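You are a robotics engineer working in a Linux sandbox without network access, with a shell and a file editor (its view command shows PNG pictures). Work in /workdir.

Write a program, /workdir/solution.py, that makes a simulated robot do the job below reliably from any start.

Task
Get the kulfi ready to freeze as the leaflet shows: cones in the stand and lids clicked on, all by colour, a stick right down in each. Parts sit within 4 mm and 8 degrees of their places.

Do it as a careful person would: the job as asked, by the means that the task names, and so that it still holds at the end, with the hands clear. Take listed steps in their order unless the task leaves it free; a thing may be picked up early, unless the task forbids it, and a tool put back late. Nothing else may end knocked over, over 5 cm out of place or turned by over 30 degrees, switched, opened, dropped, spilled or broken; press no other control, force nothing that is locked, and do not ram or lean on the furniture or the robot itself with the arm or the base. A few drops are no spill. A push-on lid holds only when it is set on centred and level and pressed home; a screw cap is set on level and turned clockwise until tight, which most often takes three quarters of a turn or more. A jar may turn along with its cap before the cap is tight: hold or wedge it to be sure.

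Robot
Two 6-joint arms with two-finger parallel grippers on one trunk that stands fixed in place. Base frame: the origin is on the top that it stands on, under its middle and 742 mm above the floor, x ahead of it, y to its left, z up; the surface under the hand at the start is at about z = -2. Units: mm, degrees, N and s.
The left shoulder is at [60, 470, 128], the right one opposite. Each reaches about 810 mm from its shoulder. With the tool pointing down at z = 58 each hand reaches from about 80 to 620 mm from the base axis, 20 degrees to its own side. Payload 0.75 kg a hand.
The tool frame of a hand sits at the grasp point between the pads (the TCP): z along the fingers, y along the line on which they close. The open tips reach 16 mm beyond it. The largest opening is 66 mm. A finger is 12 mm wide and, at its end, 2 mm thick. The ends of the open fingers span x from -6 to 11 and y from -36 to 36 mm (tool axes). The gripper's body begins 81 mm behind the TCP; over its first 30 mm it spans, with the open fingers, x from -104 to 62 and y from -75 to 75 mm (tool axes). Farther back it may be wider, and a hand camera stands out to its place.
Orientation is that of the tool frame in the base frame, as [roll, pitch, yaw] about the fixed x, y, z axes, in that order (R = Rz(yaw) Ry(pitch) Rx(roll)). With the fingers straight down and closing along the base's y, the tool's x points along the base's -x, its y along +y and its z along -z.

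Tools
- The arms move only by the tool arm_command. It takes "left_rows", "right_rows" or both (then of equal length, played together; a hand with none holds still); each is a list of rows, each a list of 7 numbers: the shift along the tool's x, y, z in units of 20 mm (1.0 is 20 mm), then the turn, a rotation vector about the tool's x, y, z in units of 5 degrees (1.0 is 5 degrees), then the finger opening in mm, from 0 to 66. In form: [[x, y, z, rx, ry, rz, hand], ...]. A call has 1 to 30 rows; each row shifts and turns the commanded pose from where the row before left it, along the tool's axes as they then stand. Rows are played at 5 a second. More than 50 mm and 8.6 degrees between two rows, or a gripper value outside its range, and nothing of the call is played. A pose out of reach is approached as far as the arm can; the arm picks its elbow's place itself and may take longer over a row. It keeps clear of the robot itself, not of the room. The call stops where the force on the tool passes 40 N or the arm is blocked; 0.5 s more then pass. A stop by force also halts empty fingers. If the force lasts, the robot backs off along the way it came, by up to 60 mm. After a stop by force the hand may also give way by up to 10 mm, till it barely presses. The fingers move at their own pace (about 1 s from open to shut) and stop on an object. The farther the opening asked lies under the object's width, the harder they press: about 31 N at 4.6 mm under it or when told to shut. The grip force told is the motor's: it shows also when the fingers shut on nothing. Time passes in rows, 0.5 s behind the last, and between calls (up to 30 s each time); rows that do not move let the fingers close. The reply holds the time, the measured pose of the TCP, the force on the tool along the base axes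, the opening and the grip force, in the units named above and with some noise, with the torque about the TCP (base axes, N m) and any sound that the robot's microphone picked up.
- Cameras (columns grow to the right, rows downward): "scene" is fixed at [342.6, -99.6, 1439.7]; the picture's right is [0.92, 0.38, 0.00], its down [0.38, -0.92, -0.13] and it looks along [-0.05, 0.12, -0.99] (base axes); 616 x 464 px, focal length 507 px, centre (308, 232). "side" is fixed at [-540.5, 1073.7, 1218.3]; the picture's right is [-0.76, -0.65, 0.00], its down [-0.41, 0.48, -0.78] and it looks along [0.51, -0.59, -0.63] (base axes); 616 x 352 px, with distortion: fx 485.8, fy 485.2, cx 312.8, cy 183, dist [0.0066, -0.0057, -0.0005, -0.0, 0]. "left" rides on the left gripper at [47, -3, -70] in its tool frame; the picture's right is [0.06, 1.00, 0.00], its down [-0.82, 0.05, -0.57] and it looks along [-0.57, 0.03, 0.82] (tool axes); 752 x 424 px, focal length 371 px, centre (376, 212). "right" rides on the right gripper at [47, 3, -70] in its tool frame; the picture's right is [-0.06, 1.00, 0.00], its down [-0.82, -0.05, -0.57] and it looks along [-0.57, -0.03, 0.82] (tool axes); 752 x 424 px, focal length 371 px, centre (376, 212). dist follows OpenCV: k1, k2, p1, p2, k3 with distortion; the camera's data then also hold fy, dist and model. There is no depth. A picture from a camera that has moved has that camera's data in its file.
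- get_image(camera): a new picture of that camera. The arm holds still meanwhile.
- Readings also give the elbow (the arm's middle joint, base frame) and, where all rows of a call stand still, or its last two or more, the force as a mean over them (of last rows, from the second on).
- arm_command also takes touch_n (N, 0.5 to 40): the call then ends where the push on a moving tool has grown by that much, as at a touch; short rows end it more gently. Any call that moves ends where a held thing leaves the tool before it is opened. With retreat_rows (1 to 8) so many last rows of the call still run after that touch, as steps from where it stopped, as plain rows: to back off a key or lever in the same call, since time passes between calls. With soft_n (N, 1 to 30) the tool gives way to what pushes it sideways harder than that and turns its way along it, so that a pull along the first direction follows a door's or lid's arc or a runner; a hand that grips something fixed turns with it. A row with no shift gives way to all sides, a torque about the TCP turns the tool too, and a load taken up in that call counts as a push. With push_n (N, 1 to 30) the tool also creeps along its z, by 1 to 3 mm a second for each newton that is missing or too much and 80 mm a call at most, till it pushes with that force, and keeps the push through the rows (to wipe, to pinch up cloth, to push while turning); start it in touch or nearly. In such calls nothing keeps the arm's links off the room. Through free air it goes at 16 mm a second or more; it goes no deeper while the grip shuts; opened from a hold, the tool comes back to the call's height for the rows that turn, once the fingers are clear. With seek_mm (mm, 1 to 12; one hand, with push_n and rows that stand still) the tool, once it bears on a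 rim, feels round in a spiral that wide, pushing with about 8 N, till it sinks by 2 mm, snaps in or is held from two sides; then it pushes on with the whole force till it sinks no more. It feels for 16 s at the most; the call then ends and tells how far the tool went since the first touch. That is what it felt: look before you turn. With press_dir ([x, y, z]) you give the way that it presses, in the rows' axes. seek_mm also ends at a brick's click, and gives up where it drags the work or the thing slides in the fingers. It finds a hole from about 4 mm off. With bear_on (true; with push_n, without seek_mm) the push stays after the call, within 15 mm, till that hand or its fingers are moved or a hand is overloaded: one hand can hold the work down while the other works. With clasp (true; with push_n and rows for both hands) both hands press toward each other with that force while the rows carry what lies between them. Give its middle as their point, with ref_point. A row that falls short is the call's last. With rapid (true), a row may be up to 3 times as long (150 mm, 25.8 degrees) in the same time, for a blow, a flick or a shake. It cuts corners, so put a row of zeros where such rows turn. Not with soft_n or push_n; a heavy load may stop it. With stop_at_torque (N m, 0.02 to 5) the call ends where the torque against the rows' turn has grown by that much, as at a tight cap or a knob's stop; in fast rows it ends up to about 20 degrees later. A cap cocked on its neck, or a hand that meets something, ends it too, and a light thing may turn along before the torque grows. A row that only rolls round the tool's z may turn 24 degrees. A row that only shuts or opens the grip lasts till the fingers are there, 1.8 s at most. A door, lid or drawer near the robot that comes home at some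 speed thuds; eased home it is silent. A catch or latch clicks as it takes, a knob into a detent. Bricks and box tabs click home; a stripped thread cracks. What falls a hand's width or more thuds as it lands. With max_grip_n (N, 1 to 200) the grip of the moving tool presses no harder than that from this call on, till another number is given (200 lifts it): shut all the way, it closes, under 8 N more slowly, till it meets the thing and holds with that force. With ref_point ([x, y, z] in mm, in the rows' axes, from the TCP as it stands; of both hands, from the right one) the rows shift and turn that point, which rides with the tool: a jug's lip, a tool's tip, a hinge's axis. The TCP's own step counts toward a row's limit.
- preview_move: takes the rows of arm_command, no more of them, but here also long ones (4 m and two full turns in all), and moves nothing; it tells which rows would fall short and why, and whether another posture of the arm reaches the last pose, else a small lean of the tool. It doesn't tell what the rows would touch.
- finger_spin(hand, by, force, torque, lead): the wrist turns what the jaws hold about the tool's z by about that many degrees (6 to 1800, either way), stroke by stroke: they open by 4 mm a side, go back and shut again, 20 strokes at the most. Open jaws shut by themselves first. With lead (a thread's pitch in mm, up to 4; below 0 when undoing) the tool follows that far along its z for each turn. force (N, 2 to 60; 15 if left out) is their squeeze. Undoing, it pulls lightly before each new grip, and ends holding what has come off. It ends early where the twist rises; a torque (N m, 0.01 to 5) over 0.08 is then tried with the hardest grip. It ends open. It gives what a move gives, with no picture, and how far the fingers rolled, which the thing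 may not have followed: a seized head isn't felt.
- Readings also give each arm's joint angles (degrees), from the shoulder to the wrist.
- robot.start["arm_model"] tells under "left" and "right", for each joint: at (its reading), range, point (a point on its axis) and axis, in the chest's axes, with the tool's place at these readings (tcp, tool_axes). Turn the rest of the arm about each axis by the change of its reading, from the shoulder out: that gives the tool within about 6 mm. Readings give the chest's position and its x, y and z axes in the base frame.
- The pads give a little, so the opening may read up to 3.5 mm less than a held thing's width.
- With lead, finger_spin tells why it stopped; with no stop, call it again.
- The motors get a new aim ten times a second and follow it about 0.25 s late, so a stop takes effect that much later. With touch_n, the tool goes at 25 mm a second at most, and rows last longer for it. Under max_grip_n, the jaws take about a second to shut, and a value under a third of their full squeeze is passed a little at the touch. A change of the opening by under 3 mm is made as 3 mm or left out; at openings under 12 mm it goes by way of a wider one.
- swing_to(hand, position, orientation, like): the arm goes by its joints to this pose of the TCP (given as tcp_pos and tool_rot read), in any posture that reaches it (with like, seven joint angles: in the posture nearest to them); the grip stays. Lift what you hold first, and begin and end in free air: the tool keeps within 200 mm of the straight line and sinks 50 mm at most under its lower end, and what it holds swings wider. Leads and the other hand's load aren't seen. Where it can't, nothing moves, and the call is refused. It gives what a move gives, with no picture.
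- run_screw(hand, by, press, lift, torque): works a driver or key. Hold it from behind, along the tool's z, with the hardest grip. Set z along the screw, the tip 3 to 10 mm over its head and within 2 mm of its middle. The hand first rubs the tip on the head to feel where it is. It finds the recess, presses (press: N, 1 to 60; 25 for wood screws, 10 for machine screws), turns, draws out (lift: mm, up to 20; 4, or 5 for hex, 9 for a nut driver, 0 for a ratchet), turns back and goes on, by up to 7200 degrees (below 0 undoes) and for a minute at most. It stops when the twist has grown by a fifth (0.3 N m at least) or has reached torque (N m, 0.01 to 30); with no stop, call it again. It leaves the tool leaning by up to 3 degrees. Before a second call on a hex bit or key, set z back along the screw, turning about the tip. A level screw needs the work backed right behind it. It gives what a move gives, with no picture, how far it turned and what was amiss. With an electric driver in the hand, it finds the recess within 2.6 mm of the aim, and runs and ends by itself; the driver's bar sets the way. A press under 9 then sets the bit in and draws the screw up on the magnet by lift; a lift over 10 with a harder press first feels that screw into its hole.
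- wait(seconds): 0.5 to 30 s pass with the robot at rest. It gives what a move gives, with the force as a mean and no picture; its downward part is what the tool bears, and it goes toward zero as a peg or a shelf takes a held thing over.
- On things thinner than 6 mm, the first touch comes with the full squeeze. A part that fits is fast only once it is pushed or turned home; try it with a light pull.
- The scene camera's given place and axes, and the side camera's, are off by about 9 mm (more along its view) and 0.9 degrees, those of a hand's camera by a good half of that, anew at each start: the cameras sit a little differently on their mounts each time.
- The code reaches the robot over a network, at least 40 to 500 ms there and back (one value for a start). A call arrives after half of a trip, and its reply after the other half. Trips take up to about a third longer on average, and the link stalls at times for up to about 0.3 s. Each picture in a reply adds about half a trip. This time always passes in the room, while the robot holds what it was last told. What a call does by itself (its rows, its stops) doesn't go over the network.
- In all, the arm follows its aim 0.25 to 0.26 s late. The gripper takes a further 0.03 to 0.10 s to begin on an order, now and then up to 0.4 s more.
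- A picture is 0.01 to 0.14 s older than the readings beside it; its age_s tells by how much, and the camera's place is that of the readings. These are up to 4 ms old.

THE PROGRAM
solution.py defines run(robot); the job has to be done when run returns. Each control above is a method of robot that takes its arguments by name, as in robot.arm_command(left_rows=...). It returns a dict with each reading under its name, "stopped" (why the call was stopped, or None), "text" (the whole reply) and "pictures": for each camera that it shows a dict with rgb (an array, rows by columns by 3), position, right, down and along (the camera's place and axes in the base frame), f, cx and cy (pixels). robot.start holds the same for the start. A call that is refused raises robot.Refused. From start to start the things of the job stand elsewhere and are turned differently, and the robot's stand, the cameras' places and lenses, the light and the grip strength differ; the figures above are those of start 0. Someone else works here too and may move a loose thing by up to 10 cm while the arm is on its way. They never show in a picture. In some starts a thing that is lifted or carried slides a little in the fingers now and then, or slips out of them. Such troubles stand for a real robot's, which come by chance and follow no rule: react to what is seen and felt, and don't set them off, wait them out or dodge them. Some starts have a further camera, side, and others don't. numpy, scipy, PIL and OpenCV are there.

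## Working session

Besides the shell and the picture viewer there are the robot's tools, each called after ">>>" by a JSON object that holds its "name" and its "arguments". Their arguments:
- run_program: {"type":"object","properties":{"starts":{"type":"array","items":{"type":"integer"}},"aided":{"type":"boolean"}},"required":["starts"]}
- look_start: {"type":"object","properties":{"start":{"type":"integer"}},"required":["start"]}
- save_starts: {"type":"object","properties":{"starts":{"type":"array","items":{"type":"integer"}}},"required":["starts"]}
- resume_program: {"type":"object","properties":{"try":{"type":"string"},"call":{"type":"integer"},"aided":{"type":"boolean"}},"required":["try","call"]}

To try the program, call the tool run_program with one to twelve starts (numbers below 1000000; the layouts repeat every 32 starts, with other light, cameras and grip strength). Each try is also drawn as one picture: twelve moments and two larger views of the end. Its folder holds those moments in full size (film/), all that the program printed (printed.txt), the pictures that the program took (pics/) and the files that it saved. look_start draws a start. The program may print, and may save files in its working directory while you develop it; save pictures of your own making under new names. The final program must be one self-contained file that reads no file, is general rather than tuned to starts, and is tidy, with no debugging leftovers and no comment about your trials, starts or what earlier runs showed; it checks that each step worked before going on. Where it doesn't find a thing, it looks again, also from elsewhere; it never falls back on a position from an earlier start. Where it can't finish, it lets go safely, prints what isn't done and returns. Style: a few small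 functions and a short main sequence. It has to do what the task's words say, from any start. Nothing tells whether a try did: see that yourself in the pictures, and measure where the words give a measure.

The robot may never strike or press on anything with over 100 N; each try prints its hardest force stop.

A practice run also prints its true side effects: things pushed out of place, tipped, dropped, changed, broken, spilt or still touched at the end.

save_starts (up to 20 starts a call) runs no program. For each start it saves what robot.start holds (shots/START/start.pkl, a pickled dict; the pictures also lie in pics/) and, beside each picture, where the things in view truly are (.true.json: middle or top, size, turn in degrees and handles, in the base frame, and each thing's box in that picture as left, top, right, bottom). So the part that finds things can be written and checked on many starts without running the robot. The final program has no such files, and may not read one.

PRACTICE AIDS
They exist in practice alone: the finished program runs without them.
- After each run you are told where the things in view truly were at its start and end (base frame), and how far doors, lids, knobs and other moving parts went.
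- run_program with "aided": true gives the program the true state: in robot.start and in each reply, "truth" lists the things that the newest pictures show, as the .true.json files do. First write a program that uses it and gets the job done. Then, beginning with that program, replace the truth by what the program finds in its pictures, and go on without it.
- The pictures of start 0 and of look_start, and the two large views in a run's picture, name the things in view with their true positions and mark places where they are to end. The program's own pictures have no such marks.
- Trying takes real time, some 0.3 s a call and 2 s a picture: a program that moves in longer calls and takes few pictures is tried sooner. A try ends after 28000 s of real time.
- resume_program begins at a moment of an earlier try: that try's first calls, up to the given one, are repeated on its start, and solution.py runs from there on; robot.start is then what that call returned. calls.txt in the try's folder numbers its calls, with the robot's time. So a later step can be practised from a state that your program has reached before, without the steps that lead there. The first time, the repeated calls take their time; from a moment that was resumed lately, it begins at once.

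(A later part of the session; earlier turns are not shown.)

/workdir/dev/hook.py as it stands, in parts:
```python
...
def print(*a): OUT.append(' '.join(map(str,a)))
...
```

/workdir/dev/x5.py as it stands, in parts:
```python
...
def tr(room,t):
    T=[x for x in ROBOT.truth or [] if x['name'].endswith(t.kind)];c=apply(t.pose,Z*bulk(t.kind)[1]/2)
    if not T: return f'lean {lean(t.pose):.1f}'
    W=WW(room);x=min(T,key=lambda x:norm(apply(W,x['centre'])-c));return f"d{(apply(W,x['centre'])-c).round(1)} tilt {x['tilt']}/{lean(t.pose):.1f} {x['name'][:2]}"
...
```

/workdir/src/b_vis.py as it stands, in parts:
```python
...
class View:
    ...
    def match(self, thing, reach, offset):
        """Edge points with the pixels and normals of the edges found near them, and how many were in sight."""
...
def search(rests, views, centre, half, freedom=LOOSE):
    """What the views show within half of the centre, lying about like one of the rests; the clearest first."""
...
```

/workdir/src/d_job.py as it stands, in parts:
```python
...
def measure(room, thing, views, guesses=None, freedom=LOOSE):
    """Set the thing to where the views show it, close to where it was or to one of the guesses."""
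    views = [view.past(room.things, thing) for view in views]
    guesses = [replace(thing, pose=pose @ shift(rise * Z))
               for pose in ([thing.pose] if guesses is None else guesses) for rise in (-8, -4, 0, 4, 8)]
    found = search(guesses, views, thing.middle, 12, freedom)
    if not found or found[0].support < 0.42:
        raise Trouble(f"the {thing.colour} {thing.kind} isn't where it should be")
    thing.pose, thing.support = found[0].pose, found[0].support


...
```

>>> {"name": "run_program", "arguments": {"starts": [0,1,2,4,5,7,8,9,10,11,13,19], "aided": true}}

```text
start 0: the program ran to its end; ended at 1415 s after 670 calls; force stops 1, the hardest at 40 N; side effects: none; picture: runs/015_start0/film.png
truly, at the start (base frame, mm): kulfi stand middle [319.0, -7.0, 25.0], turned -84.0 degrees; blue kulfi cone middle [463.0, 427.0, 50.0], turned 85.0 degrees; kulfi stick middle [224.0, -359.0, 75.0], turned -98.0 degrees; green kulfi cone middle [269.0, 401.0, 50.0], turned -96.0 degrees; kulfi stick middle [273.0, -366.0, 75.0], turned -98.0 degrees; orange kulfi cone middle [458.0, 214.0, 50.0], turned -154.0 degrees; kulfi stick middle [323.0, -373.0, 75.0], turned -98.0 degrees; pink kulfi cone middle [317.0, 357.0, 50.0], turned -177.0 degrees; kulfi stick middle [372.0, -380.0, 75.0], turned -98.0 degrees; brown kulfi cone middle [213.0, 168.0, 15.0], turned 6.0 degrees; blue kulfi lid middle [225.0, -242.0, 19.0], turned 168.0 degrees; green kulfi lid middle [378.0, -305.0, 19.0], turned -98.0 degrees; orange kulfi lid middle [491.0, -279.0, 16.0], turned 83.0 degrees; pink kulfi lid middle [289.0, -292.0, 19.0], turned -98.0 degrees; brown kulfi lid middle [344.0, -224.0, 19.0], turned -98.0 degrees; lid board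 middle [333.0, -299.0, 19.0], turned -98.0 degrees
truly, at the end (base frame, mm): kulfi stand middle [319.0, -7.0, 25.0], turned -84.0 degrees; blue kulfi cone middle [342.0, 75.0, 47.0], turned 34.0 degrees; kulfi stick middle [281.0, 29.0, 76.0], turned 171.0 degrees; green kulfi cone middle [348.0, -4.0, 47.0], turned -125.0 degrees; kulfi stick middle [342.0, 75.0, 76.0], turned 70.0 degrees; orange kulfi cone middle [356.0, -82.0, 47.0], turned 170.0 degrees; kulfi stick middle [355.0, -83.0, 76.0], turned 67.0 degrees; pink kulfi cone middle [281.0, 28.0, 47.0], turned 150.0 degrees; kulfi stick middle [348.0, -4.0, 76.0], turned 79.0 degrees; brown kulfi cone middle [288.0, -50.0, 47.0], turned 90.0 degrees; kulfi stick middle [288.0, -51.0, 76.0], turned -32.0 degrees; blue kulfi lid middle [342.0, 75.0, 88.0], turned -26.0 degrees; green kulfi lid middle [348.0, -4.0, 88.0], turned 106.0 degrees; orange kulfi lid middle [356.0, -82.0, 88.0], turned 41.0 degrees; pink kulfi lid middle [281.0, 28.0, 88.0], turned 69.0 degrees; brown kulfi lid middle [288.0, -50.0, 88.0], turned -40.0 degrees
The kulfi is ready to freeze.
[670 1415s] cpu 79 real 1916

start 1: the program ran to its end; ended at 1542 s after 708 calls; force stops 0; side effects: none; picture: runs/015_start1/film.png
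truly, at the start (base frame, mm): kulfi stand middle [276.0, 23.0, 21.0], turned -94.0 degrees; blue kulfi cone middle [395.0, 386.0, 47.0], turned -86.0 degrees; kulfi stick middle [233.0, -350.0, 72.0], turned -80.0 degrees; green kulfi cone middle [144.0, 338.0, 37.0], turned 0.0 degrees; kulfi stick middle [283.0, -341.0, 72.0], turned -80.0 degrees; orange kulfi cone middle [444.0, 221.0, 47.0], turned 82.0 degrees; kulfi stick middle [332.0, -333.0, 72.0], turned -80.0 degrees; pink kulfi cone middle [320.0, 316.0, 47.0], turned -86.0 degrees; kulfi stick middle [381.0, -325.0, 72.0], turned -80.0 degrees; brown kulfi cone middle [200.0, 206.0, 47.0], turned -7.0 degrees; kulfi stick middle [431.0, -316.0, 72.0], turned -80.0 degrees; blue kulfi lid middle [165.0, -215.0, 14.0], turned 61.0 degrees; green kulfi lid middle [364.0, -252.0, 15.0], turned -80.0 degrees; orange kulfi lid middle [418.0, -146.0, 15.0], turned -169.0 degrees; pink kulfi lid middle [275.0, -266.0, 15.0], turned -80.0 degrees; brown kulfi lid middle [307.0, -185.0, 15.0], turned -80.0 degrees
truly, at the end (base frame, mm): kulfi stand middle [276.0, 23.0, 21.0], turned -94.0 degrees; blue kulfi cone middle [312.0, 99.0, 44.0], turned -120.0 degrees; kulfi stick middle [301.0, -57.0, 73.0], turned 82.0 degrees; green kulfi cone middle [307.0, 22.0, 44.0], turned -106.0 degrees; kulfi stick middle [312.0, 99.0, 73.0], turned 72.0 degrees; orange kulfi cone middle [301.0, -58.0, 44.0], turned 50.0 degrees; kulfi stick middle [244.0, 66.0, 73.0], turned 75.0 degrees; pink kulfi cone middle [245.0, 66.0, 44.0], turned -130.0 degrees; kulfi stick middle [308.0, 22.0, 73.0], turned 38.0 degrees; brown kulfi cone middle [240.0, -14.0, 44.0], turned -21.0 degrees; kulfi stick middle [240.0,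 -13.0, 73.0], turned -28.0 degrees; blue kulfi lid middle [312.0, 99.0, 84.0], turned -87.0 degrees; green kulfi lid middle [307.0, 22.0, 84.0], turned 42.0 degrees; orange kulfi lid middle [301.0, -58.0, 84.0], turned -104.0 degrees; pink kulfi lid middle [245.0, 66.0, 84.0], turned 72.0 degrees; brown kulfi lid middle [240.0, -14.0, 84.0], turned 67.0 degrees
The kulfi is ready to freeze.
[708 1542s] cpu 84 real 2071

start 2: the program ran to its end; ended at 1268 s after 658 calls; force stops 0; side effects: ku lid4 is still touched; picture: runs/015_start2/film.png
truly, at the start (base frame, mm): kulfi stand middle [303.0, -16.0, 20.0], turned -110.0 degrees; blue kulfi cone middle [453.0, 279.0, 45.0], turned -79.0 degrees; kulfi stick middle [204.0, -362.0, 70.0], turned -97.0 degrees; green kulfi cone middle [232.0, 422.0, 35.0], turned 78.0 degrees; kulfi stick middle [253.0, -368.0, 70.0], turned -97.0 degrees; orange kulfi cone middle [445.0, 204.0, 45.0], turned -95.0 degrees; kulfi stick middle [303.0, -374.0, 70.0], turned -97.0 degrees; pink kulfi cone middle [345.0, 240.0, 45.0], turned -32.0 degrees; kulfi stick middle [352.0, -380.0, 70.0], turned -97.0 degrees; brown kulfi cone middle [182.0, 203.0, 35.0], turned -170.0 degrees; kulfi stick middle [402.0, -386.0, 70.0], turned -97.0 degrees; blue kulfi lid middle [127.0, -212.0, 4.0], turned 70.0 degrees; green kulfi lid middle [357.0, -305.0, 14.0], turned -97.0 degrees; orange kulfi lid middle [413.0, -207.0, 14.0], turned 98.0 degrees; pink kulfi lid middle [261.0, -324.0, 14.0], turned 84.0 degrees; brown kulfi lid middle [321.0, -225.0, 14.0], turned -97.0 degrees
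truly, at the end (base frame, mm): kulfi stand middle [303.0, -16.0, 20.0], turned -110.0 degrees; blue kulfi cone middle [358.0, 48.0, 42.0], turned -84.0 degrees; kulfi stick middle [204.0, -362.0, 70.0], turned -97.0 degrees; green kulfi cone middle [329.0, -27.0, 42.0], turned 177.0 degrees; kulfi stick middle [253.0, -368.0, 70.0], turned -97.0 degrees; orange kulfi cone middle [304.0, -101.0, 44.0], turned 108.0 degrees; kulfi stick middle [303.0, -374.0, 70.0], turned -97.0 degrees; pink kulfi cone middle [282.0, 31.0, 44.0], turned -70.0 degrees; kulfi stick middle [352.0, -380.0, 70.0], turned -97.0 degrees; brown kulfi cone middle [438.0, -402.0, 353.0], turned -101.0 degrees; kulfi stick middle [402.0, -386.0, 70.0], turned -97.0 degrees; blue kulfi lid middle [358.0, 48.0, 83.0], turned -155.0 degrees; green kulfi lid middle [329.0, -27.0, 83.0], turned 143.0 degrees; orange kulfi lid middle [413.0, -207.0, 14.0], turned 98.0 degrees; pink kulfi lid middle [289.0, 47.0, 81.0], turned -82.0 degrees; brown kulfi lid middle [415.0, -407.0, 386.0], turned -120.0 degrees
Not done: brown lid, orange lid, blue stick, pink stick, green stick, brown stick, orange stick
[658 1268s] cpu 87 real 1860

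start 4: the program ran to its end; ended at 992 s after 459 calls; force stops 0; side effects: ku lid3 is still touched; picture: runs/015_start4/film.png
truly, at the start (base frame, mm): kulfi stand middle [271.0, 28.0, 23.0], turned -107.0 degrees; blue kulfi cone middle [472.0, 372.0, 48.0], turned 54.0 degrees; kulfi stick middle [219.0, -354.0, 73.0], turned -92.0 degrees; green kulfi cone middle [192.0, 395.0, 38.0], turned 168.0 degrees; kulfi stick middle [268.0, -356.0, 73.0], turned -92.0 degrees; orange kulfi cone middle [424.0, 239.0, 48.0], turned -91.0 degrees; kulfi stick middle [318.0, -358.0, 73.0], turned -92.0 degrees; pink kulfi cone middle [347.0, 354.0, 48.0], turned -95.0 degrees; kulfi stick middle [368.0, -360.0, 73.0], turned -92.0 degrees; brown kulfi cone middle [152.0, 280.0, 38.0], turned -38.0 degrees; blue kulfi lid middle [134.0, -238.0, 7.0], turned 132.0 degrees; green kulfi lid middle [366.0, -285.0, 17.0], turned -92.0 degrees; orange kulfi lid middle [426.0, -144.0, 12.0], turned -75.0 degrees; pink kulfi lid middle [276.0, -282.0, 17.0], turned -92.0 degrees; brown kulfi lid middle [324.0, -208.0, 17.0], turned -92.0 degrees; lid board middle [321.0, -283.0, 17.0], turned -92.0 degrees
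truly, at the end (base frame, mm): kulfi stand middle [271.0, 28.0, 23.0], turned -107.0 degrees; blue kulfi cone middle [322.0, 93.0, 47.0], turned 40.0 degrees; kulfi stick middle [219.0, -354.0, 73.0], turned -92.0 degrees; green kulfi cone middle [300.0, 19.0, 47.0], turned 3.0 degrees; kulfi stick middle [268.0, -356.0, 73.0], turned -92.0 degrees; orange kulfi cone middle [277.0, -57.0, 45.0], turned -118.0 degrees; kulfi stick middle [318.0, -358.0, 73.0], turned -92.0 degrees; pink kulfi cone middle [429.0, 405.0, 344.0], turned -121.0 degrees; kulfi stick middle [368.0, -360.0, 73.0], turned -92.0 degrees; brown kulfi cone middle [227.0, 1.0, 47.0], turned 178.0 degrees; kulfi stick middle [418.0, -362.0, 73.0], turned -92.0 degrees; blue kulfi lid middle [336.0, 93.0, 85.0], turned -49.0 degrees; green kulfi lid middle [366.0, -285.0, 17.0], turned -92.0 degrees; orange kulfi lid middle [426.0, -144.0, 12.0], turned -75.0 degrees; pink kulfi lid middle [413.0, 408.0, 382.0], turned 99.0 degrees; brown kulfi lid middle [324.0, -208.0, 17.0], turned -92.0 degrees
Not done: pink lid, green lid, brown lid, orange lid, blue stick, pink stick, green stick, brown stick, orange stick
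[459 992s] cpu 66 real 1447

start 5: the program ran to its end; ended at 982 s after 438 calls; force stops 0; side effects: ku lid4 is still touched; picture: runs/015_start5/film.png
truly, at the start (base frame, mm): kulfi stand middle [307.0, -92.0, 26.0], turned 169.0 degrees; blue kulfi cone middle [447.0, 310.0, 52.0], turned -91.0 degrees; kulfi stick middle [249.0, -425.0, 77.0], turned -85.0 degrees; green kulfi cone middle [188.0, 299.0, 42.0], turned -46.0 degrees; kulfi stick middle [299.0, -421.0, 77.0], turned -85.0 degrees; orange kulfi cone middle [425.0, 72.0, 16.0], turned 177.0 degrees; kulfi stick middle [349.0, -416.0, 77.0], turned -85.0 degrees; pink kulfi cone middle [366.0, 247.0, 52.0], turned -91.0 degrees; kulfi stick middle [398.0, -412.0, 77.0], turned -85.0 degrees; brown kulfi cone middle [244.0, 207.0, 52.0], turned 35.0 degrees; kulfi stick middle [448.0, -407.0, 77.0], turned -85.0 degrees; blue kulfi lid middle [169.0, -320.0, 10.0], turned 34.0 degrees; green kulfi lid middle [392.0, -363.0, 20.0], turned 72.0 degrees; orange kulfi lid middle [421.0, -232.0, 20.0], turned 84.0 degrees; pink kulfi lid middle [297.0, -346.0, 20.0], turned -85.0 degrees; brown kulfi lid middle [335.0, -267.0, 20.0], turned -85.0 degrees
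truly, at the end (base frame, mm): kulfi stand middle [307.0, -92.0, 26.0], turned 169.0 degrees; blue kulfi cone middle [378.0, -138.0, 50.0], turned -34.0 degrees; kulfi stick middle [249.0, -425.0, 77.0], turned -85.0 degrees; green kulfi cone middle [302.0, -123.0, 49.0], turned 44.0 degrees; kulfi stick middle [299.0, -421.0, 77.0], turned -85.0 degrees; orange kulfi cone middle [224.0, -106.0, 49.0], turned -125.0 degrees; kulfi stick middle [349.0, -416.0, 77.0], turned -85.0 degrees; pink kulfi cone middle [354.0, -65.0, 49.0], turned -109.0 degrees; kulfi stick middle [398.0, -412.0, 77.0], turned -85.0 degrees; brown kulfi cone middle [277.0, -49.0, 49.0], turned 26.0 degrees; kulfi stick middle [448.0, -407.0, 77.0], turned -85.0 degrees; blue kulfi lid middle [169.0, -320.0, 10.0], turned 34.0 degrees; green kulfi lid middle [392.0, -363.0, 20.0], turned 72.0 degrees; orange kulfi lid middle [421.0, -232.0, 20.0], turned 84.0 degrees; pink kulfi lid middle [297.0, -346.0, 20.0], turned -85.0 degrees; brown kulfi lid middle [393.0, -414.0, 400.0], turned -121.0 degrees
Not done: blue lid, pink lid, green lid, brown lid, orange lid, blue stick, pink stick, green stick, brown stick, orange stick
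[438 982s] cpu 67 real 1428

start 7: the program ran to its end; ended at 1463 s after 733 calls; force stops 0; side effects: none; picture: runs/015_start7/film.png
truly, at the start (base frame, mm): kulfi stand middle [297.0, -58.0, 17.0], turned -138.0 degrees; blue kulfi cone middle [502.0, 357.0, 7.0], turned -99.0 degrees; kulfi stick middle [260.0, -415.0, 68.0], turned -90.0 degrees; green kulfi cone middle [224.0, 408.0, 7.0], turned 179.0 degrees; kulfi stick middle [310.0, -415.0, 68.0], turned -90.0 degrees; orange kulfi cone middle [465.0, 116.0, 7.0], turned -163.0 degrees; kulfi stick middle [360.0, -415.0, 68.0], turned -90.0 degrees; pink kulfi cone middle [314.0, 320.0, 43.0], turned 94.0 degrees; kulfi stick middle [410.0, -415.0, 68.0], turned -90.0 degrees; brown kulfi cone middle [270.0, 184.0, 43.0], turned -78.0 degrees; kulfi stick middle [460.0, -415.0, 68.0], turned -90.0 degrees; blue kulfi lid middle [184.0, -300.0, 2.0], turned 162.0 degrees; green kulfi lid middle [405.0, -340.0, 12.0], turned -90.0 degrees; orange kulfi lid middle [451.0, -265.0, 12.0], turned -90.0 degrees; pink kulfi lid middle [317.0, -373.0, 12.0], turned -92.0 degrees; brown kulfi lid middle [353.0, -270.0, 12.0], turned 158.0 degrees
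truly, at the end (base frame, mm): kulfi stand middle [297.0, -58.0, 17.0], turned -138.0 degrees; blue kulfi cone middle [376.0, -28.0, 40.0], turned -138.0 degrees; kulfi stick middle [376.0, -28.0, 69.0], turned 165.0 degrees; green kulfi cone middle [317.0, -81.0, 40.0], turned -24.0 degrees; kulfi stick middle [245.0, -60.0, 69.0], turned -93.0 degrees; orange kulfi cone middle [260.0, -135.0, 40.0], turned -174.0 degrees; kulfi stick middle [302.0, -5.0, 69.0], turned -39.0 degrees; pink kulfi cone middle [302.0, -6.0, 40.0], turned 64.0 degrees; kulfi stick middle [260.0, -135.0, 69.0], turned -67.0 degrees; brown kulfi cone middle [245.0, -60.0, 40.0], turned -97.0 degrees; kulfi stick middle [316.0, -81.0, 69.0], turned 84.0 degrees; blue kulfi lid middle [376.0, -28.0, 80.0], turned 35.0 degrees; green kulfi lid middle [317.0, -81.0, 80.0], turned 137.0 degrees; orange kulfi lid middle [260.0, -135.0, 80.0], turned 167.0 degrees; pink kulfi lid middle [302.0, -6.0, 80.0], turned -9.0 degrees; brown kulfi lid middle [245.0, -60.0, 80.0], turned 135.0 degrees
The kulfi is ready to freeze.
[733 1463s] cpu 84 real 2014

start 8: the program ran to its end; ended at 674 s after 315 calls; force stops 0; side effects: none; picture: runs/015_start8/film.png
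truly, at the start (base frame, mm): kulfi stand middle [300.0, -15.0, 18.0], turned -90.0 degrees; blue kulfi cone middle [418.0, 381.0, 44.0], turned 120.0 degrees; kulfi stick middle [285.0, -403.0, 69.0], turned -87.0 degrees; green kulfi cone middle [193.0, 415.0, 8.0], turned -160.0 degrees; kulfi stick middle [335.0, -400.0, 69.0], turned -87.0 degrees; orange kulfi cone middle [442.0, 189.0, 44.0], turned -104.0 degrees; kulfi stick middle [385.0, -397.0, 69.0], turned -87.0 degrees; pink kulfi cone middle [326.0, 266.0, 44.0], turned -84.0 degrees; kulfi stick middle [435.0, -394.0, 69.0], turned -87.0 degrees; brown kulfi cone middle [192.0, 69.0, 8.0], turned -17.0 degrees; kulfi stick middle [485.0, -391.0, 69.0], turned -87.0 degrees; blue kulfi lid middle [176.0, -246.0, 3.0], turned 80.0 degrees; green kulfi lid middle [425.0, -320.0, 13.0], turned -87.0 degrees; orange kulfi lid middle [453.0, -233.0, 13.0], turned 103.0 degrees; pink kulfi lid middle [336.0, -325.0, 13.0], turned -87.0 degrees; brown kulfi lid middle [376.0, -248.0, 13.0], turned -87.0 degrees
truly, at the end (base frame, mm): kulfi stand middle [300.0, -15.0, 18.0], turned -90.0 degrees; blue kulfi cone middle [418.0, 381.0, 44.0], turned 120.0 degrees; kulfi stick middle [285.0, -403.0, 69.0], turned -87.0 degrees; green kulfi cone middle [193.0, 415.0, 8.0], turned -160.0 degrees; kulfi stick middle [335.0, -400.0, 69.0], turned -87.0 degrees; orange kulfi cone middle [329.0, -93.0, 41.0], turned -134.0 degrees; kulfi stick middle [385.0, -397.0, 69.0], turned -87.0 degrees; pink kulfi cone middle [326.0, 266.0, 44.0], turned -84.0 degrees; kulfi stick middle [435.0, -394.0, 69.0], turned -87.0 degrees; brown kulfi cone middle [265.0, -54.0, 41.0], turned -96.0 degrees; kulfi stick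 middle [485.0, -391.0, 69.0], turned -87.0 degrees; blue kulfi lid middle [176.0, -246.0, 3.0], turned 80.0 degrees; green kulfi lid middle [425.0, -320.0, 13.0], turned -87.0 degrees; orange kulfi lid middle [453.0, -233.0, 13.0], turned 103.0 degrees; pink kulfi lid middle [336.0, -325.0, 13.0], turned -87.0 degrees; brown kulfi lid middle [376.0, -248.0, 13.0], turned -87.0 degrees
Not done: blue cone, pink cone, green cone, blue lid, pink lid, green lid, brown lid, orange lid, blue stick, pink stick, green stick, brown stick, orange stick
[315 674s] cpu 80 real 879

start 9: the program ran to its end; ended at 1412 s after 684 calls; force stops 0; side effects: none; picture: runs/015_start9/film.png
truly, at the start (base frame, mm): kulfi stand middle [339.0, 8.0, 24.0], turned -92.0 degrees; blue kulfi cone middle [483.0, 236.0, 14.0], turned 26.0 degrees; kulfi stick middle [263.0, -420.0, 75.0], turned -74.0 degrees; green kulfi cone middle [207.0, 387.0, 50.0], turned -116.0 degrees; kulfi stick middle [312.0, -406.0, 75.0], turned -74.0 degrees; orange kulfi cone middle [377.0, 223.0, 50.0], turned -102.0 degrees; kulfi stick middle [360.0, -393.0, 75.0], turned -74.0 degrees; pink kulfi cone middle [290.0, 265.0, 50.0], turned 26.0 degrees; kulfi stick middle [408.0, -379.0, 75.0], turned -74.0 degrees; brown kulfi cone middle [220.0, 255.0, 50.0], turned -102.0 degrees; kulfi stick middle [456.0, -366.0, 75.0], turned -74.0 degrees; blue kulfi lid middle [205.0, -295.0, 18.0], turned -48.0 degrees; green kulfi lid middle [383.0, -308.0, 18.0], turned -74.0 degrees; orange kulfi lid middle [419.0, -196.0, 18.0], turned -50.0 degrees; pink kulfi lid middle [296.0, -333.0, 18.0], turned -74.0 degrees; brown kulfi lid middle [304.0, -194.0, 17.0], turned 22.0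 degrees
truly, at the end (base frame, mm): kulfi stand middle [339.0, 8.0, 24.0], turned -92.0 degrees; blue kulfi cone middle [373.0, 86.0, 47.0], turned -56.0 degrees; kulfi stick middle [373.0, 86.0, 76.0], turned 83.0 degrees; green kulfi cone middle [369.0, 8.0, 47.0], turned -20.0 degrees; kulfi stick middle [303.0, -29.0, 76.0], turned 115.0 degrees; orange kulfi cone middle [365.0, -71.0, 47.0], turned -2.0 degrees; kulfi stick middle [366.0, -71.0, 76.0], turned 93.0 degrees; pink kulfi cone middle [306.0, 48.0, 47.0], turned 5.0 degrees; kulfi stick middle [369.0, 9.0, 76.0], turned -26.0 degrees; brown kulfi cone middle [304.0, -29.0, 47.0], turned 16.0 degrees; kulfi stick middle [306.0, 48.0, 76.0], turned -59.0 degrees; blue kulfi lid middle [373.0, 86.0, 87.0], turned 94.0 degrees; green kulfi lid middle [369.0, 8.0, 87.0], turned 133.0 degrees; orange kulfi lid middle [365.0, -71.0, 87.0], turned 22.0 degrees; pink kulfi lid middle [306.0, 48.0, 87.0], turned 81.0 degrees; brown kulfi lid middle [304.0, -29.0, 87.0], turned 7.0 degrees
The kulfi is ready to freeze.
[684 1412s] cpu 97 real 1989

start 10: the program ran to its end; ended at 1720 s after 775 calls; force stops 0; side effects: ku lid0 is still touched; picture: runs/015_start10/film.png
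truly, at the start (base frame, mm): kulfi stand middle [282.0, -46.0, 18.0], turned -81.0 degrees; blue kulfi cone middle [371.0, 338.0, 43.0], turned -91.0 degrees; kulfi stick middle [266.0, -395.0, 68.0], turned -84.0 degrees; green kulfi cone middle [110.0, 264.0, 8.0], turned -85.0 degrees; kulfi stick middle [316.0, -390.0, 68.0], turned -84.0 degrees; orange kulfi cone middle [388.0, 145.0, 8.0], turned -13.0 degrees; kulfi stick middle [366.0, -385.0, 68.0], turned -84.0 degrees; pink kulfi cone middle [290.0, 301.0, 43.0], turned -76.0 degrees; kulfi stick middle [415.0, -380.0, 68.0], turned -84.0 degrees; brown kulfi cone middle [241.0, 163.0, 43.0], turned -59.0 degrees; blue kulfi lid middle [188.0, -237.0, 7.0], turned -62.0 degrees; green kulfi lid middle [403.0, -305.0, 12.0], turned -84.0 degrees; orange kulfi lid middle [448.0, -161.0, 9.0], turned 9.0 degrees; pink kulfi lid middle [305.0, -334.0, 12.0], turned 96.0 degrees; brown kulfi lid middle [351.0, -235.0, 12.0], turned -84.0 degrees; lid board middle [358.0, -310.0, 12.0], turned -84.0 degrees
truly, at the end (base frame, mm): kulfi stand middle [282.0, -47.0, 18.0], turned -81.0 degrees; blue kulfi cone middle [311.0, -42.0, 40.0], turned -139.0 degrees; kulfi stick middle [266.0, -395.0, 68.0], turned -84.0 degrees; green kulfi cone middle [250.0, 109.0, 8.0], turned 91.0 degrees; kulfi stick middle [316.0, -390.0, 68.0], turned -84.0 degrees; orange kulfi cone middle [298.0, 35.0, 41.0], turned 146.0 degrees; kulfi stick middle [366.0, -385.0, 68.0], turned -84.0 degrees; pink kulfi cone middle [241.0, -13.0, 40.0], turned -113.0 degrees; kulfi stick middle [415.0, -380.0, 68.0], turned -84.0 degrees; brown kulfi cone middle [254.0, -91.0, 40.0], turned -71.0 degrees; kulfi stick middle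 [465.0, -375.0, 68.0], turned -84.0 degrees; blue kulfi lid middle [386.0, -416.0, 403.0], turned -67.0 degrees; green kulfi lid middle [403.0, -305.0, 12.0], turned -84.0 degrees; orange kulfi lid middle [448.0, -161.0, 9.0], turned 9.0 degrees; pink kulfi lid middle [305.0, -334.0, 12.0], turned 96.0 degrees; brown kulfi lid middle [351.0, -235.0, 12.0], turned -84.0 degrees
Not done: blue lid, pink lid, green lid, brown lid, orange lid, blue stick, pink stick, green stick, brown stick, orange stick
[775 1720s] cpu 227 real 2404

start 11: the program ran to its end; ended at 1741 s after 810 calls; force stops 2, the hardest at 54 N; side effects: none; picture: runs/015_start11/film.png
truly, at the start (base frame, mm): kulfi stand middle [308.0, -58.0, 18.0], turned 2.0 degrees; blue kulfi cone middle [433.0, 329.0, 43.0], turned -43.0 degrees; kulfi stick middle [265.0, -405.0, 68.0], turned -85.0 degrees; green kulfi cone middle [128.0, 240.0, 8.0], turned -86.0 degrees; kulfi stick middle [314.0, -400.0, 68.0], turned -85.0 degrees; orange kulfi cone middle [413.0, 154.0, 43.0], turned -138.0 degrees; kulfi stick middle [364.0, -395.0, 68.0], turned -85.0 degrees; pink kulfi cone middle [311.0, 260.0, 43.0], turned -87.0 degrees; kulfi stick middle [414.0, -391.0, 68.0], turned -85.0 degrees; brown kulfi cone middle [236.0, 155.0, 43.0], turned -18.0 degrees; kulfi stick middle [464.0, -386.0, 68.0], turned -85.0 degrees; blue kulfi lid middle [223.0, -251.0, 12.0], turned 4.0 degrees; green kulfi lid middle [402.0, -316.0, 12.0], turned -85.0 degrees; orange kulfi lid middle [439.0, -237.0, 12.0], turned -85.0 degrees; pink kulfi lid middle [312.0, -325.0, 12.0], turned -85.0 degrees; brown kulfi lid middle [344.0, -185.0, 9.0], turned 43.0 degrees
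truly, at the end (base frame, mm): kulfi stand middle [308.0, -58.0, 18.0], turned 2.0 degrees; blue kulfi cone middle [228.0, -32.0, 40.0], turned -87.0 degrees; kulfi stick middle [384.0, -24.0, 69.0], turned 168.0 degrees; green kulfi cone middle [308.0, -28.0, 40.0], turned 155.0 degrees; kulfi stick middle [346.0, -92.0, 69.0], turned 52.0 degrees; orange kulfi cone middle [385.0, -24.0, 40.0], turned -149.0 degrees; kulfi stick middle [270.0, -95.0, 69.0], turned 97.0 degrees; pink kulfi cone middle [270.0, -95.0, 40.0], turned -123.0 degrees; kulfi stick middle [308.0, -28.0, 69.0], turned -32.0 degrees; brown kulfi cone middle [347.0, -91.0, 40.0], turned -140.0 degrees; kulfi stick middle [229.0, -32.0, 69.0], turned 112.0 degrees; blue kulfi lid middle [228.0, -32.0, 81.0], turned -47.0 degrees; green kulfi lid middle [308.0, -28.0, 81.0], turned 29.0 degrees; orange kulfi lid middle [385.0, -24.0, 81.0], turned -20.0 degrees; pink kulfi lid middle [270.0, -95.0, 81.0], turned -140.0 degrees; brown kulfi lid middle [347.0, -91.0, 81.0], turned 69.0 degrees
The kulfi is ready to freeze.
[810 1740s] cpu 100 real 2276

start 13: the program ran to its end; ended at 1536 s after 676 calls; force stops 0; side effects: none; picture: runs/015_start13/film.png
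truly, at the start (base frame, mm): kulfi stand middle [282.0, -43.0, 22.0], turned -43.0 degrees; blue kulfi cone middle [404.0, 414.0, 11.0], turned 180.0 degrees; kulfi stick middle [220.0, -424.0, 72.0], turned -92.0 degrees; green kulfi cone middle [159.0, 338.0, 37.0], turned 117.0 degrees; kulfi stick middle [270.0, -426.0, 72.0], turned -92.0 degrees; orange kulfi cone middle [412.0, 134.0, 47.0], turned -86.0 degrees; kulfi stick middle [320.0, -428.0, 72.0], turned -92.0 degrees; pink kulfi cone middle [321.0, 259.0, 47.0], turned -96.0 degrees; kulfi stick middle [370.0, -430.0, 72.0], turned -92.0 degrees; brown kulfi cone middle [210.0, 234.0, 47.0], turned 47.0 degrees; kulfi stick middle [420.0, -433.0, 72.0], turned -92.0 degrees; blue kulfi lid middle [208.0, -301.0, 16.0], turned -17.0 degrees; green kulfi lid middle [368.0, -355.0, 16.0], turned -92.0 degrees; orange kulfi lid middle [416.0, -282.0, 16.0], turned -92.0 degrees; pink kulfi lid middle [278.0, -352.0, 16.0], turned -92.0 degrees; brown kulfi lid middle [321.0, -267.0, 16.0], turned 26.0 degrees
truly, at the end (base frame, mm): kulfi stand middle [282.0, -43.0, 22.0], turned -43.0 degrees; blue kulfi cone middle [245.0, 32.0, 44.0], turned 13.0 degrees; kulfi stick middle [360.0, -76.0, 73.0], turned -155.0 degrees; green kulfi cone middle [302.0, -20.0, 44.0], turned -128.0 degrees; kulfi stick middle [229.0, -43.0, 73.0], turned -157.0 degrees; orange kulfi cone middle [360.0, -75.0, 44.0], turned -110.0 degrees; kulfi stick middle [302.0, -20.0, 73.0], turned -168.0 degrees; pink kulfi cone middle [228.0, -43.0, 44.0], turned -119.0 degrees; kulfi stick middle [244.0, 32.0, 73.0], turned -41.0 degrees; brown kulfi cone middle [286.0, -94.0, 44.0], turned 173.0 degrees; kulfi stick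 middle [286.0, -95.0, 73.0], turned -35.0 degrees; blue kulfi lid middle [245.0, 32.0, 85.0], turned -98.0 degrees; green kulfi lid middle [302.0, -20.0, 85.0], turned 162.0 degrees; orange kulfi lid middle [360.0, -75.0, 85.0], turned -96.0 degrees; pink kulfi lid middle [228.0, -43.0, 85.0], turned -91.0 degrees; brown kulfi lid middle [286.0, -94.0, 85.0], turned -146.0 degrees
The kulfi is ready to freeze.
[676 1536s] cpu 81 real 2056

start 19: the program ran to its end; ended at 1341 s after 551 calls; force stops 0; side effects: none; picture: runs/015_start19/film.png
truly, at the start (base frame, mm): kulfi stand middle [296.0, -85.0, 22.0], turned 155.0 degrees; blue kulfi cone middle [500.0, 405.0, 11.0], turned 132.0 degrees; kulfi stick middle [229.0, -432.0, 72.0], turned -89.0 degrees; green kulfi cone middle [230.0, 265.0, 47.0], turned 58.0 degrees; kulfi stick middle [279.0, -431.0, 72.0], turned -89.0 degrees; orange kulfi cone middle [423.0, 38.0, 11.0], turned 0.0 degrees; kulfi stick middle [329.0, -431.0, 72.0], turned -89.0 degrees; pink kulfi cone middle [365.0, 208.0, 47.0], turned -86.0 degrees; kulfi stick middle [379.0, -430.0, 72.0], turned -89.0 degrees; brown kulfi cone middle [291.0, 92.0, 47.0], turned 50.0 degrees; kulfi stick middle [429.0, -430.0, 72.0], turned -89.0 degrees; blue kulfi lid middle [190.0, -327.0, 16.0], turned -76.0 degrees; green kulfi lid middle [373.0, -355.0, 16.0], turned -89.0 degrees; orange kulfi lid middle [442.0, -254.0, 16.0], turned -122.0 degrees; pink kulfi lid middle [283.0, -356.0, 16.0], turned -89.0 degrees; brown kulfi lid middle [327.0, -281.0, 16.0], turned -89.0 degrees
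truly, at the end (base frame, mm): kulfi stand middle [296.0, -85.0, 22.0], turned 155.0 degrees; blue kulfi cone middle [500.0, 405.0, 11.0], turned 132.0 degrees; kulfi stick middle [229.0, -432.0, 72.0], turned -89.0 degrees; green kulfi cone middle [230.0, 265.0, 47.0], turned 58.0 degrees; kulfi stick middle [279.0, -431.0, 72.0], turned -89.0 degrees; orange kulfi cone middle [423.0, 38.0, 11.0], turned 0.0 degrees; kulfi stick middle [329.0, -431.0, 72.0], turned -89.0 degrees; pink kulfi cone middle [365.0, 208.0, 47.0], turned -86.0 degrees; kulfi stick middle [379.0, -430.0, 72.0], turned -89.0 degrees; brown kulfi cone middle [291.0, 92.0, 47.0], turned 50.0 degrees; kulfi stick middle [429.0, -430.0, 72.0], turned -89.0 degrees; blue kulfi lid middle [190.0, -327.0, 16.0], turned -76.0 degrees; green kulfi lid middle [373.0, -355.0, 16.0], turned -89.0 degrees; orange kulfi lid middle [442.0, -254.0, 16.0], turned -122.0 degrees; pink kulfi lid middle [283.0, -356.0, 16.0], turned -89.0 degrees; brown kulfi lid middle [327.0, -281.0, 16.0], turned -89.0 degrees
Not done: blue cone, pink cone, green cone, brown cone, orange cone, blue lid, pink lid, green lid, brown lid, orange lid, blue stick, pink stick, green stick, brown stick, orange stick
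[551 1341s] cpu 85 real 1397
```

```bash
cd /workdir && cat > dev/tro.py <<'E'
"""tro.py run [starts]: each trouble with the line before it"""
import sys,glob,re
for f in sorted(glob.glob(f'/workdir/runs/{sys.argv[1]}_*/out.txt'),key=lambda f:int(f.split('start')[1].split('/')[0])):
    n=f.split('start')[1].split('/')[0]
    if sys.argv[2:] and n not in sys.argv[2:]: continue
    L=open(f).read().split('\n');print('==',n,L[-3][:40],L[-2]);head='';cnt={}
    for i,l in enumerate(L):
        if l.startswith('['): head=' '.join(l.split()[:4])
        if re.match(r'\w+:',l) or 'Error' in l:
            k=' '.join(head.split()[2:]);cnt[k]=cnt.get(k,0)+1
            if cnt[k]<=2: print(re.sub(r' \d+s\]','',head)[1:],'|',l.split(': ',1)[-1].replace("isn't where it should be","lost").replace('the ','')[:110],'|',re.sub(' +',' ',L[i-1])[-95:] if L[i-1][0]==' ' else '')
E
python dev/tro.py 015
```

```text
== 0 The kulfi is ready to freeze. [670 1415s] cpu 79 real 1916
== 1 The kulfi is ready to freeze. [708 1542s] cpu 84 real 2071
380 lid green | it is caught on its way in | 4.8 6:1.5,3.9 3:0.6,1.2 2:1.2,1.5 2:1.0,1.0 2:0.9,2.3 2:0.9,2.3 2:0.9,2.3 2:0.3,2.7 -6:3.9,-1.5
654 stick orange | orange stick lost |  M pick stick [660] 0.38 [0. 0. 0.] z -47.1 d[0.7 1.2 3.8] tilt 0/4.6 ku
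== 2 Not done: brown lid, orange lid, blue st [658 1268s] cpu 87 real 1860
194 cone green | left arm fell short: stopped in row 8 (left hand): held thing left tool; commanded pose is now measured one |  M pick cone [201] 0.75 [0. 0.3 0.4] z -54.1 d[-5.4 -2.5 -0.4] tilt 0/0.3 gr
230 found cone | green cone lost | 
236 cone green | it is caught on its way in |  20:0.4,21.1 12:0.4,15.5 6:1.1,7.9 3:0.9,1.7 2:0.4,1.8 -9:6.5,-5.1
395 lid pink | pink lid lost |  M pick lid [403] 0 [0. 0. 0.] z -42.5 d[ 3.9 52.7 -1.5] tilt 0/0.7 pi
426 found lid | pink lid lost | 
506 lid brown | it doesn't click | -13:0.1,-12.6 -13F10:1.4,-13.3 -13F18:2.2,-15.6 -13F26:2.4,-15.8 -13F34:3.2,-16.5 -13:0.9,-12.2
541 lid brown | it doesn't click | -13:0.4,-11.5 -13F10:1.0,-12.0 -13F18:0.5,-14.7 -13F26:0.1,-18.7 -13F34:0.2,-19.8 -13:0.6,-12.6
== 4 Not done: pink lid, green lid, brown lid [459 992s] cpu 66 real 1447
333 lid pink | it doesn't sit right |  M locate lid [366, 368] 0.71 [-0.4 1.8 12.8] z 26.2 d[ 0. -1. -1.2] tilt 0/0.2 pi
374 lid pink | pink cone lost |  M line_up cone [389, 391] 0.31 [0. 0. 0.] z -56.2 d[74.6 18.1 9.7] tilt 4/1.4 bl
== 5 Not done: blue lid, pink lid, green lid, [438 982s] cpu 67 real 1428
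302 lid brown | it doesn't click | -13:0.0,-13.5 -13F10:0.5,-14.1 -13F18:1.1,-14.6 -13F26:1.1,-17.2 -13F34:1.0,-20.5 -13:0.9,-12.1
337 lid brown | it doesn't click | 13:1.0,-11.2 -13F10:0.5,-11.7 -13F18:1.2,-13.0 -13F26:1.9,-13.7 -13F34:10.6,-30.2 -13:1.3,-12.4
== 7 The kulfi is ready to freeze. [733 1463s] cpu 84 real 2014
351 lid blue | it doesn't click | -13:0.1,-11.8 -13F10:2.9,-16.6 -13F18:3.2,-16.4 -13F26:3.4,-16.7 -13F34:4.1,-17.6 -13:1.1,-12.4
596 found stick | brown stick lost | 
602 stick brown | it is caught on its way in |  20:0.1,20.1 12:0.9,9.3 6:1.3,7.3 3:0.9,3.5 2:2.0,0.4 2:1.9,3.8 2:0.4,1.8 -9:1.3,-4.1
688 stick orange | orange stick lost |  M pick stick [694] 0.35 [0. 0. 0.] z -55.1 d[ 0.8 -2.1 13.2] tilt 0/12.7 ku
== 8 Not done: blue cone, pink cone, green co [315 674s] cpu 80 real 879
199 cone green | arm has no room there |  M locate cone [202, 204] 0.66 [ 0.4 0.1 -1.2] z -44.3 d[3.6 0.6 2.6] tilt 84/83.6 gr
210 cone green | arm has no room there |  M locate cone [214, 216] 0.69 [ 0.2 -2.1 2.1] z -41.7 d[3.6 2.7 0.3] tilt 84/84.1 gr
307 found cone | green cone lost | 
== 9 The kulfi is ready to freeze. [684 1412s] cpu 97 real 1989
513 stick pink | it is caught on its way in | 0.5 12:2.6,12.8 6:1.0,1.6 3:0.9,2.6 2:0.8,1.3 2:0.1,1.8 -9:0.8,-6.8 -25:1.5,-25.2 -83:0.3,-79.5
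== 10 Not done: blue lid, pink lid, green lid, [775 1720s] cpu 227 real 2404
144 cone orange | it doesn't sit right |  M locate cone [185, 187] 0.79 [-4.2 0.6 1.1] z -44.8 d[ 1.8 -1.6 1.1] tilt 19/16.9 or
449 found cone | blue cone lost | 
505 found cone | blue cone lost | 
511 cone blue | it is caught on its way in | 1.8 2:1.5,-0.8 2:1.6,-2.0 2:1.2,-1.6 2:1.3,-1.7 2:1.9,-1.7 2:2.4,-1.8 -9:2.0,-6.1 -25:2.6,-20.5
571 cone blue | blue ring lost |  M line_up ring [592, 594] 0.41 [0. 0. 0.] z -1.1 lean 0.8
637 lid blue | it doesn't click | -13:0.7,-12.0 -13F10:1.3,-13.3 -13F18:3.6,-14.6 -13F26:7.5,-20.3 -13F34:8.7,-21.5 -13:2.1,-16.0
673 lid blue | it doesn't click | 13:1.2,-11.5 -13F10:0.6,-12.7 -13F18:1.3,-12.9 -13F26:1.6,-13.1 -13F34:13.6,-33.8 -13:0.6,-11.3
== 11 The kulfi is ready to freeze. [810 1740s] cpu 100 real 2276
224 cone green | left arm fell short: stopped in row 2 (left hand): held thing left tool; commanded pose is now measured one |  M pick cone [232] 0.7 [ 1.3 -0.1 2.1] z -42.5 d[-1.2 -1.7 0.9] tilt 84/83.8 gr
263 found cone | green cone lost | 
269 cone green | left arm fell short: stopped in row 3 (left hand): force on tool passed its limit at 54 N (readings are from a |  M pick cone [277] 0.62 [ 0.5 -0.6 3. ] z -31.7 d[-1.2 -1. 0.2] tilt 84/83.9 gr
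395 lid orange | orange lid lost |  M pick lid [401] 0 [0. 0. 0.] z -43.9 d[-56.4 5.4 -0.1] tilt 0/0.5 or
424 found lid | orange lid lost | 
711 stick brown | grip missed it |  M pick stick [718] 0.45 [12.4 7.7 -4. ] z -58.1 d[-5.8 -6.4 13.7] tilt 0/3.3 ku
728 stick brown | brown stick lost |  M pick stick [735] 0.38 [0. 0. 0.] z -51.7 d[4. 0.2 7.3] tilt 3/2.8 ku
== 13 The kulfi is ready to freeze. [676 1536s] cpu 81 real 2056
445 lid brown | it doesn't click | -13:0.4,-12.5 -13F10:0.3,-15.5 -13F18:0.2,-15.6 -13F26:0.5,-15.6 -13F34:0.6,-21.6 -13:1.0,-13.1
== 19 Not done: blue cone, pink cone, green co [551 1341s] cpu 85 real 1397Traceback (most recent call last):
  File "/workdir/dev/tro.py", line 11, in <module>
    if cnt[k]<=2: print(re.sub(r' \d+s\]','',head)[1:],'|',l.split(': ',1)[-1].replace("isn't where it should be","lost").replace('the ','')[:110],'|',re.sub(' +',' ',L[i-1])[-95:] if L[i-1][0]==' ' else '')
                                                                                                                                                                                        ~~~~~~^^^
IndexError: string index out of range
```

```bash
cd /workdir && sed -i "s/L\[i-1\]\[0\]==' '/L[i-1][:1]==' '/" dev/tro.py; head -12 runs/015_start19/out.txt | cut -c1-200; python - <<'E'
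import glob,re
for f in sorted(glob.glob('/workdir/runs/015_*/out.txt')):
    L=open(f).read().split('\n');seen={}
    for i,l in enumerate(L):
        if l.startswith('['): head=l.split()[2:4]
        if l.startswith('   E') and head[0]=='lid':
            seen[head[1]]=seen.get(head[1],0)+1
            if seen[head[1]]>2: continue
            g=lambda s:[float(x) for x in re.search(r'd\[(.*?)\]',s).group(1).split()]
            a,b=g(L[i-2]),g(L[i-1]);t=lambda s:re.search(r'tilt (\S+)',s).group(1);sup=lambda s:s.split(']')[1].split()[0]
            E=[x.split() for x in re.findall(r'\[(.*?)\]',l)];tr=L[i+1].split();k=[j for j,x in enumerate(tr) if x.startswith('-6')][0]
            print(f[23:-8],head[1][:2],'%4.1f %4.1f %4.1f'%tuple(y-x for x,y in zip(a,b)),t(L[i-2]),t(L[i-1]),'a%.0f'%float(E[2][0]),*[x.split(':')[1] for x in tr[k:-1] or tr[k:]])
E
```

```text
calibrate: the stand was seen too seldom
calibrate: the stand was seen too seldom
calibrate: the stand was seen too seldom
calibrate: the stand was seen too seldom
calibrate: the stand was seen too seldom
calibrate: the stand was seen too seldom
calibrate: the stand was seen too seldom
calibrate: the stand was seen too seldom
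Not done: blue cone, pink cone, green cone, brown cone, orange cone, blue lid, pink lid, green lid, brown lid, orange lid, blue stick, pink stick, green stick, brown stick, orange stick
[551 1341s] cpu 85 real 1397
0 bl -0.3  0.6  4.8 0/2.2 0/0.9 a26 1.6,-4.9 1.2,-13.5 2.8,-15.4 4.2,-15.3 5.9,-16.4
0 pi -1.6  0.5  3.0 0/1.3 0/1.6 a13 0.8,-5.9 1.4,-13.2 1.5,-14.0 2.1,-14.0 2.3,-15.1*
0 gr  1.7 -0.8  1.7 0/3.4 0/1.4 a14 1.4,-5.5 0.1,-13.0 0.7,-13.3 1.5,-14.6*
0 br -0.1 -1.4  1.2 0/0.5 0/0.6 a10 0.4,-6.0 0.5,-12.6 0.5,-12.9 0.8,-13.1 1.6,-13.8*
0 or  2.1 -1.5  0.6 0/3.5 1/0.9 a14 0.3,-6.9 0.9,-12.2 0.9,-12.7 0.8,-13.4*
1 bl  2.0  1.5  1.6 0/4.6 0/0.5 a30 1.4,-3.5 0.8,-10.1 1.8,-13.3 3.4,-14.5*
1 pi -0.9  3.3  7.1 0/0.8 0/1.3 a16 0.5,-6.7 3.0,-8.0 4.5,-20.7 4.1,-20.4 6.8,-20.4 9.9,-22.5*
1 gr  0.1  1.4  0.6 0/1.2 1/2.0 a11 3.9,-1.5
1 gr -1.2 -1.7 -1.8 0/1.4 4/3.1 a14 0.8,-6.5 0.4,-10.0 0.9,-11.6*
1 br -0.8 -1.3  0.7 0/2.5 0/1.2 a10 0.3,-6.7 0.4,-12.4 0.5,-13.0 1.0,-13.9*
1 or -1.2  0.8  0.5 0/2.3 0/0.9 a10 1.3,-5.1 2.3,-12.0 1.5,-12.1 2.0,-12.8 1.0,-14.0*
10 bl  0.6  1.9 -0.3 0/3.5 0/0.5 a15 0.6,-5.5 0.7,-12.0 1.3,-13.3 3.6,-14.6 7.5,-20.3 8.7,-21.5
10 bl  1.0  2.1  0.1 0/3.7 5/4.5 a10 1.0,-5.5 1.2,-11.5 0.6,-12.7 1.3,-12.9 1.6,-13.1 13.6,-33.8
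11 or  0.6 -1.0  1.0 0/2.7 1/1.0 a16 0.1,-7.0 1.0,-12.6 2.9,-12.7 2.0,-12.9 2.0,-13.7*
11 gr  0.3 -0.3  2.2 0/1.6 1/0.9 a10 0.4,-6.3 0.4,-13.0 0.5,-13.4 0.8,-14.4*
11 bl  0.0  2.2  3.5 0/3.0 0/2.8 a13 0.6,-7.7 0.2,-13.0 1.2,-14.7 1.3,-15.4 1.0,-15.7 0.7,-16.7*
11 br  1.4  0.7  3.8 0/2.7 0/3.8 a29 0.2,-6.5 0.3,-13.4 1.2,-14.3 1.3,-15.1 1.4,-15.2 1.3,-16.3*
11 pi  0.3  3.0  2.4 0/3.9 0/2.4 a13 0.9,-7.3 0.5,-13.2 0.6,-13.2 0.7,-14.0 1.3,-15.0*
13 bl -2.7 -0.6 -1.2 0/2.6 0/1.7 a13 0.7,-5.9 0.9,-10.4 1.0,-12.6*
13 gr -1.0 -0.2 -0.3 0/1.7 0/0.4 a10 1.0,-5.8 0.4,-11.7 0.9,-11.8 1.5,-13.4 1.6,-16.8*
13 pi  1.1 -0.3  0.8 0/2.5 0/0.9 a9 0.5,-5.5 0.7,-11.8 0.4,-13.3 0.5,-14.8 0.3,-16.9*
13 or -0.5  0.6  0.7 0/2.4 0/0.1 a10 0.3,-5.8 0.4,-12.5 0.3,-13.3 1.1,-17.6*
13 br  0.6 -1.2  3.4 0/3.8 1/0.7 a10 1.0,-5.5 0.4,-12.5 0.3,-15.5 0.2,-15.6 0.5,-15.6 0.6,-21.6
13 br -0.1 -2.1 -0.9 0/3.1 1/0.1 a10 0.6,-4.8 0.4,-10.3 0.3,-11.7*
2 bl  2.1  0.2  5.1 0/5.3 0/9.8 a15 1.2,-4.7 1.5,-12.3 2.0,-15.6 2.3,-15.8 3.6,-17.9*
2 pi -0.9 -0.1  2.4 0/0.8 0/1.0 a14 0.1,-4.7 0.7,-13.2 1.7,-13.0 1.9,-15.4*
2 gr  1.2  2.0  3.1 1/3.9 0/0.9 a14 1.3,-5.4 0.3,-13.0 1.3,-13.4 1.2,-14.5 1.7,-15.0*
2 br -0.2 -1.8  2.3 0/2.4 0/0.7 a11 0.3,-6.0 0.1,-12.6 1.4,-13.3 2.2,-15.6 2.4,-15.8 3.2,-16.5
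2 br  0.1 -2.3  0.6 0/2.9 2/2.5 a8 0.8,-7.1 0.4,-11.5 1.0,-12.0 0.5,-14.7 0.1,-18.7 0.2,-19.8
4 bl  1.0  0.9  1.7 0/3.9 1/0.8 a31 0.6,-7.0 0.9,-13.4 2.4,-13.7 2.8,-13.4 8.9,-15.8*
4 pi -0.6  0.4 -5.3 0/1.4 0/4.6 a16 1.1,-4.9 2.5,-7.2*
5 br -0.1 -2.1  1.8 0/2.3 0/1.2 a11 0.8,-6.5 0.0,-13.5 0.5,-14.1 1.1,-14.6 1.1,-17.2 1.0,-20.5
5 br  1.5  2.0 -0.2 0/3.3 0/0.3 a11 0.6,-7.5 1.0,-11.2 0.5,-11.7 1.2,-13.0 1.9,-13.7 10.6,-30.2
7 pi  1.0  0.9  2.7 0/2.0 1/1.2 a26 0.5,-6.4 1.1,-13.1 1.3,-14.1 1.2,-14.5 1.2,-14.5 1.2,-15.5*
7 bl  1.2 -1.8  4.9 0/0.9 0/0.6 a14 1.0,-4.9 0.1,-11.8 2.9,-16.6 3.2,-16.4 3.4,-16.7 4.1,-17.6
7 bl -0.8 -0.1 -1.2 0/2.4 3/4.4 a10 1.9,-5.5 1.3,-10.1 1.8,-12.1*
7 br  0.8 -2.9  1.8 0/3.6 0/0.6 a10 0.6,-5.4 0.7,-12.4 0.5,-14.1 1.1,-14.2 0.8,-15.6*
7 gr -0.9  2.3  1.2 0/2.7 0/0.2 a10 1.0,-6.3 0.4,-12.0 0.6,-13.1 1.2,-13.2 1.3,-14.2*
7 or -1.2  1.0  0.8 0/2.0 1/0.6 a11 1.0,-6.4 0.7,-12.1 0.8,-12.4 1.3,-12.8 1.5,-15.3*
9 bl  2.4 -0.8  2.4 0/5.1 1/1.0 a35 0.5,-5.7 1.3,-12.1 2.3,-14.6 3.9,-15.0 8.4,-17.8*
9 pi  0.2 -1.4  1.9 0/2.6 2/2.0 a22 1.3,-7.2 1.6,-10.7 2.6,-13.5 1.8,-14.8*
9 gr  2.4  0.8  0.5 0/3.8 3/3.5 a12 0.4,-6.2 0.4,-12.5 1.7,-13.2 2.6,-14.0*
9 br  1.5  0.4 -0.6 0/2.6 1/1.7 a13 1.1,-6.0 1.6,-11.6 1.1,-12.3 2.2,-13.2*
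9 or  1.4 -0.9 -0.2 1/1.0 0/1.0 a9 0.5,-5.6 0.9,-11.5 0.1,-11.6 0.3,-12.8*
```

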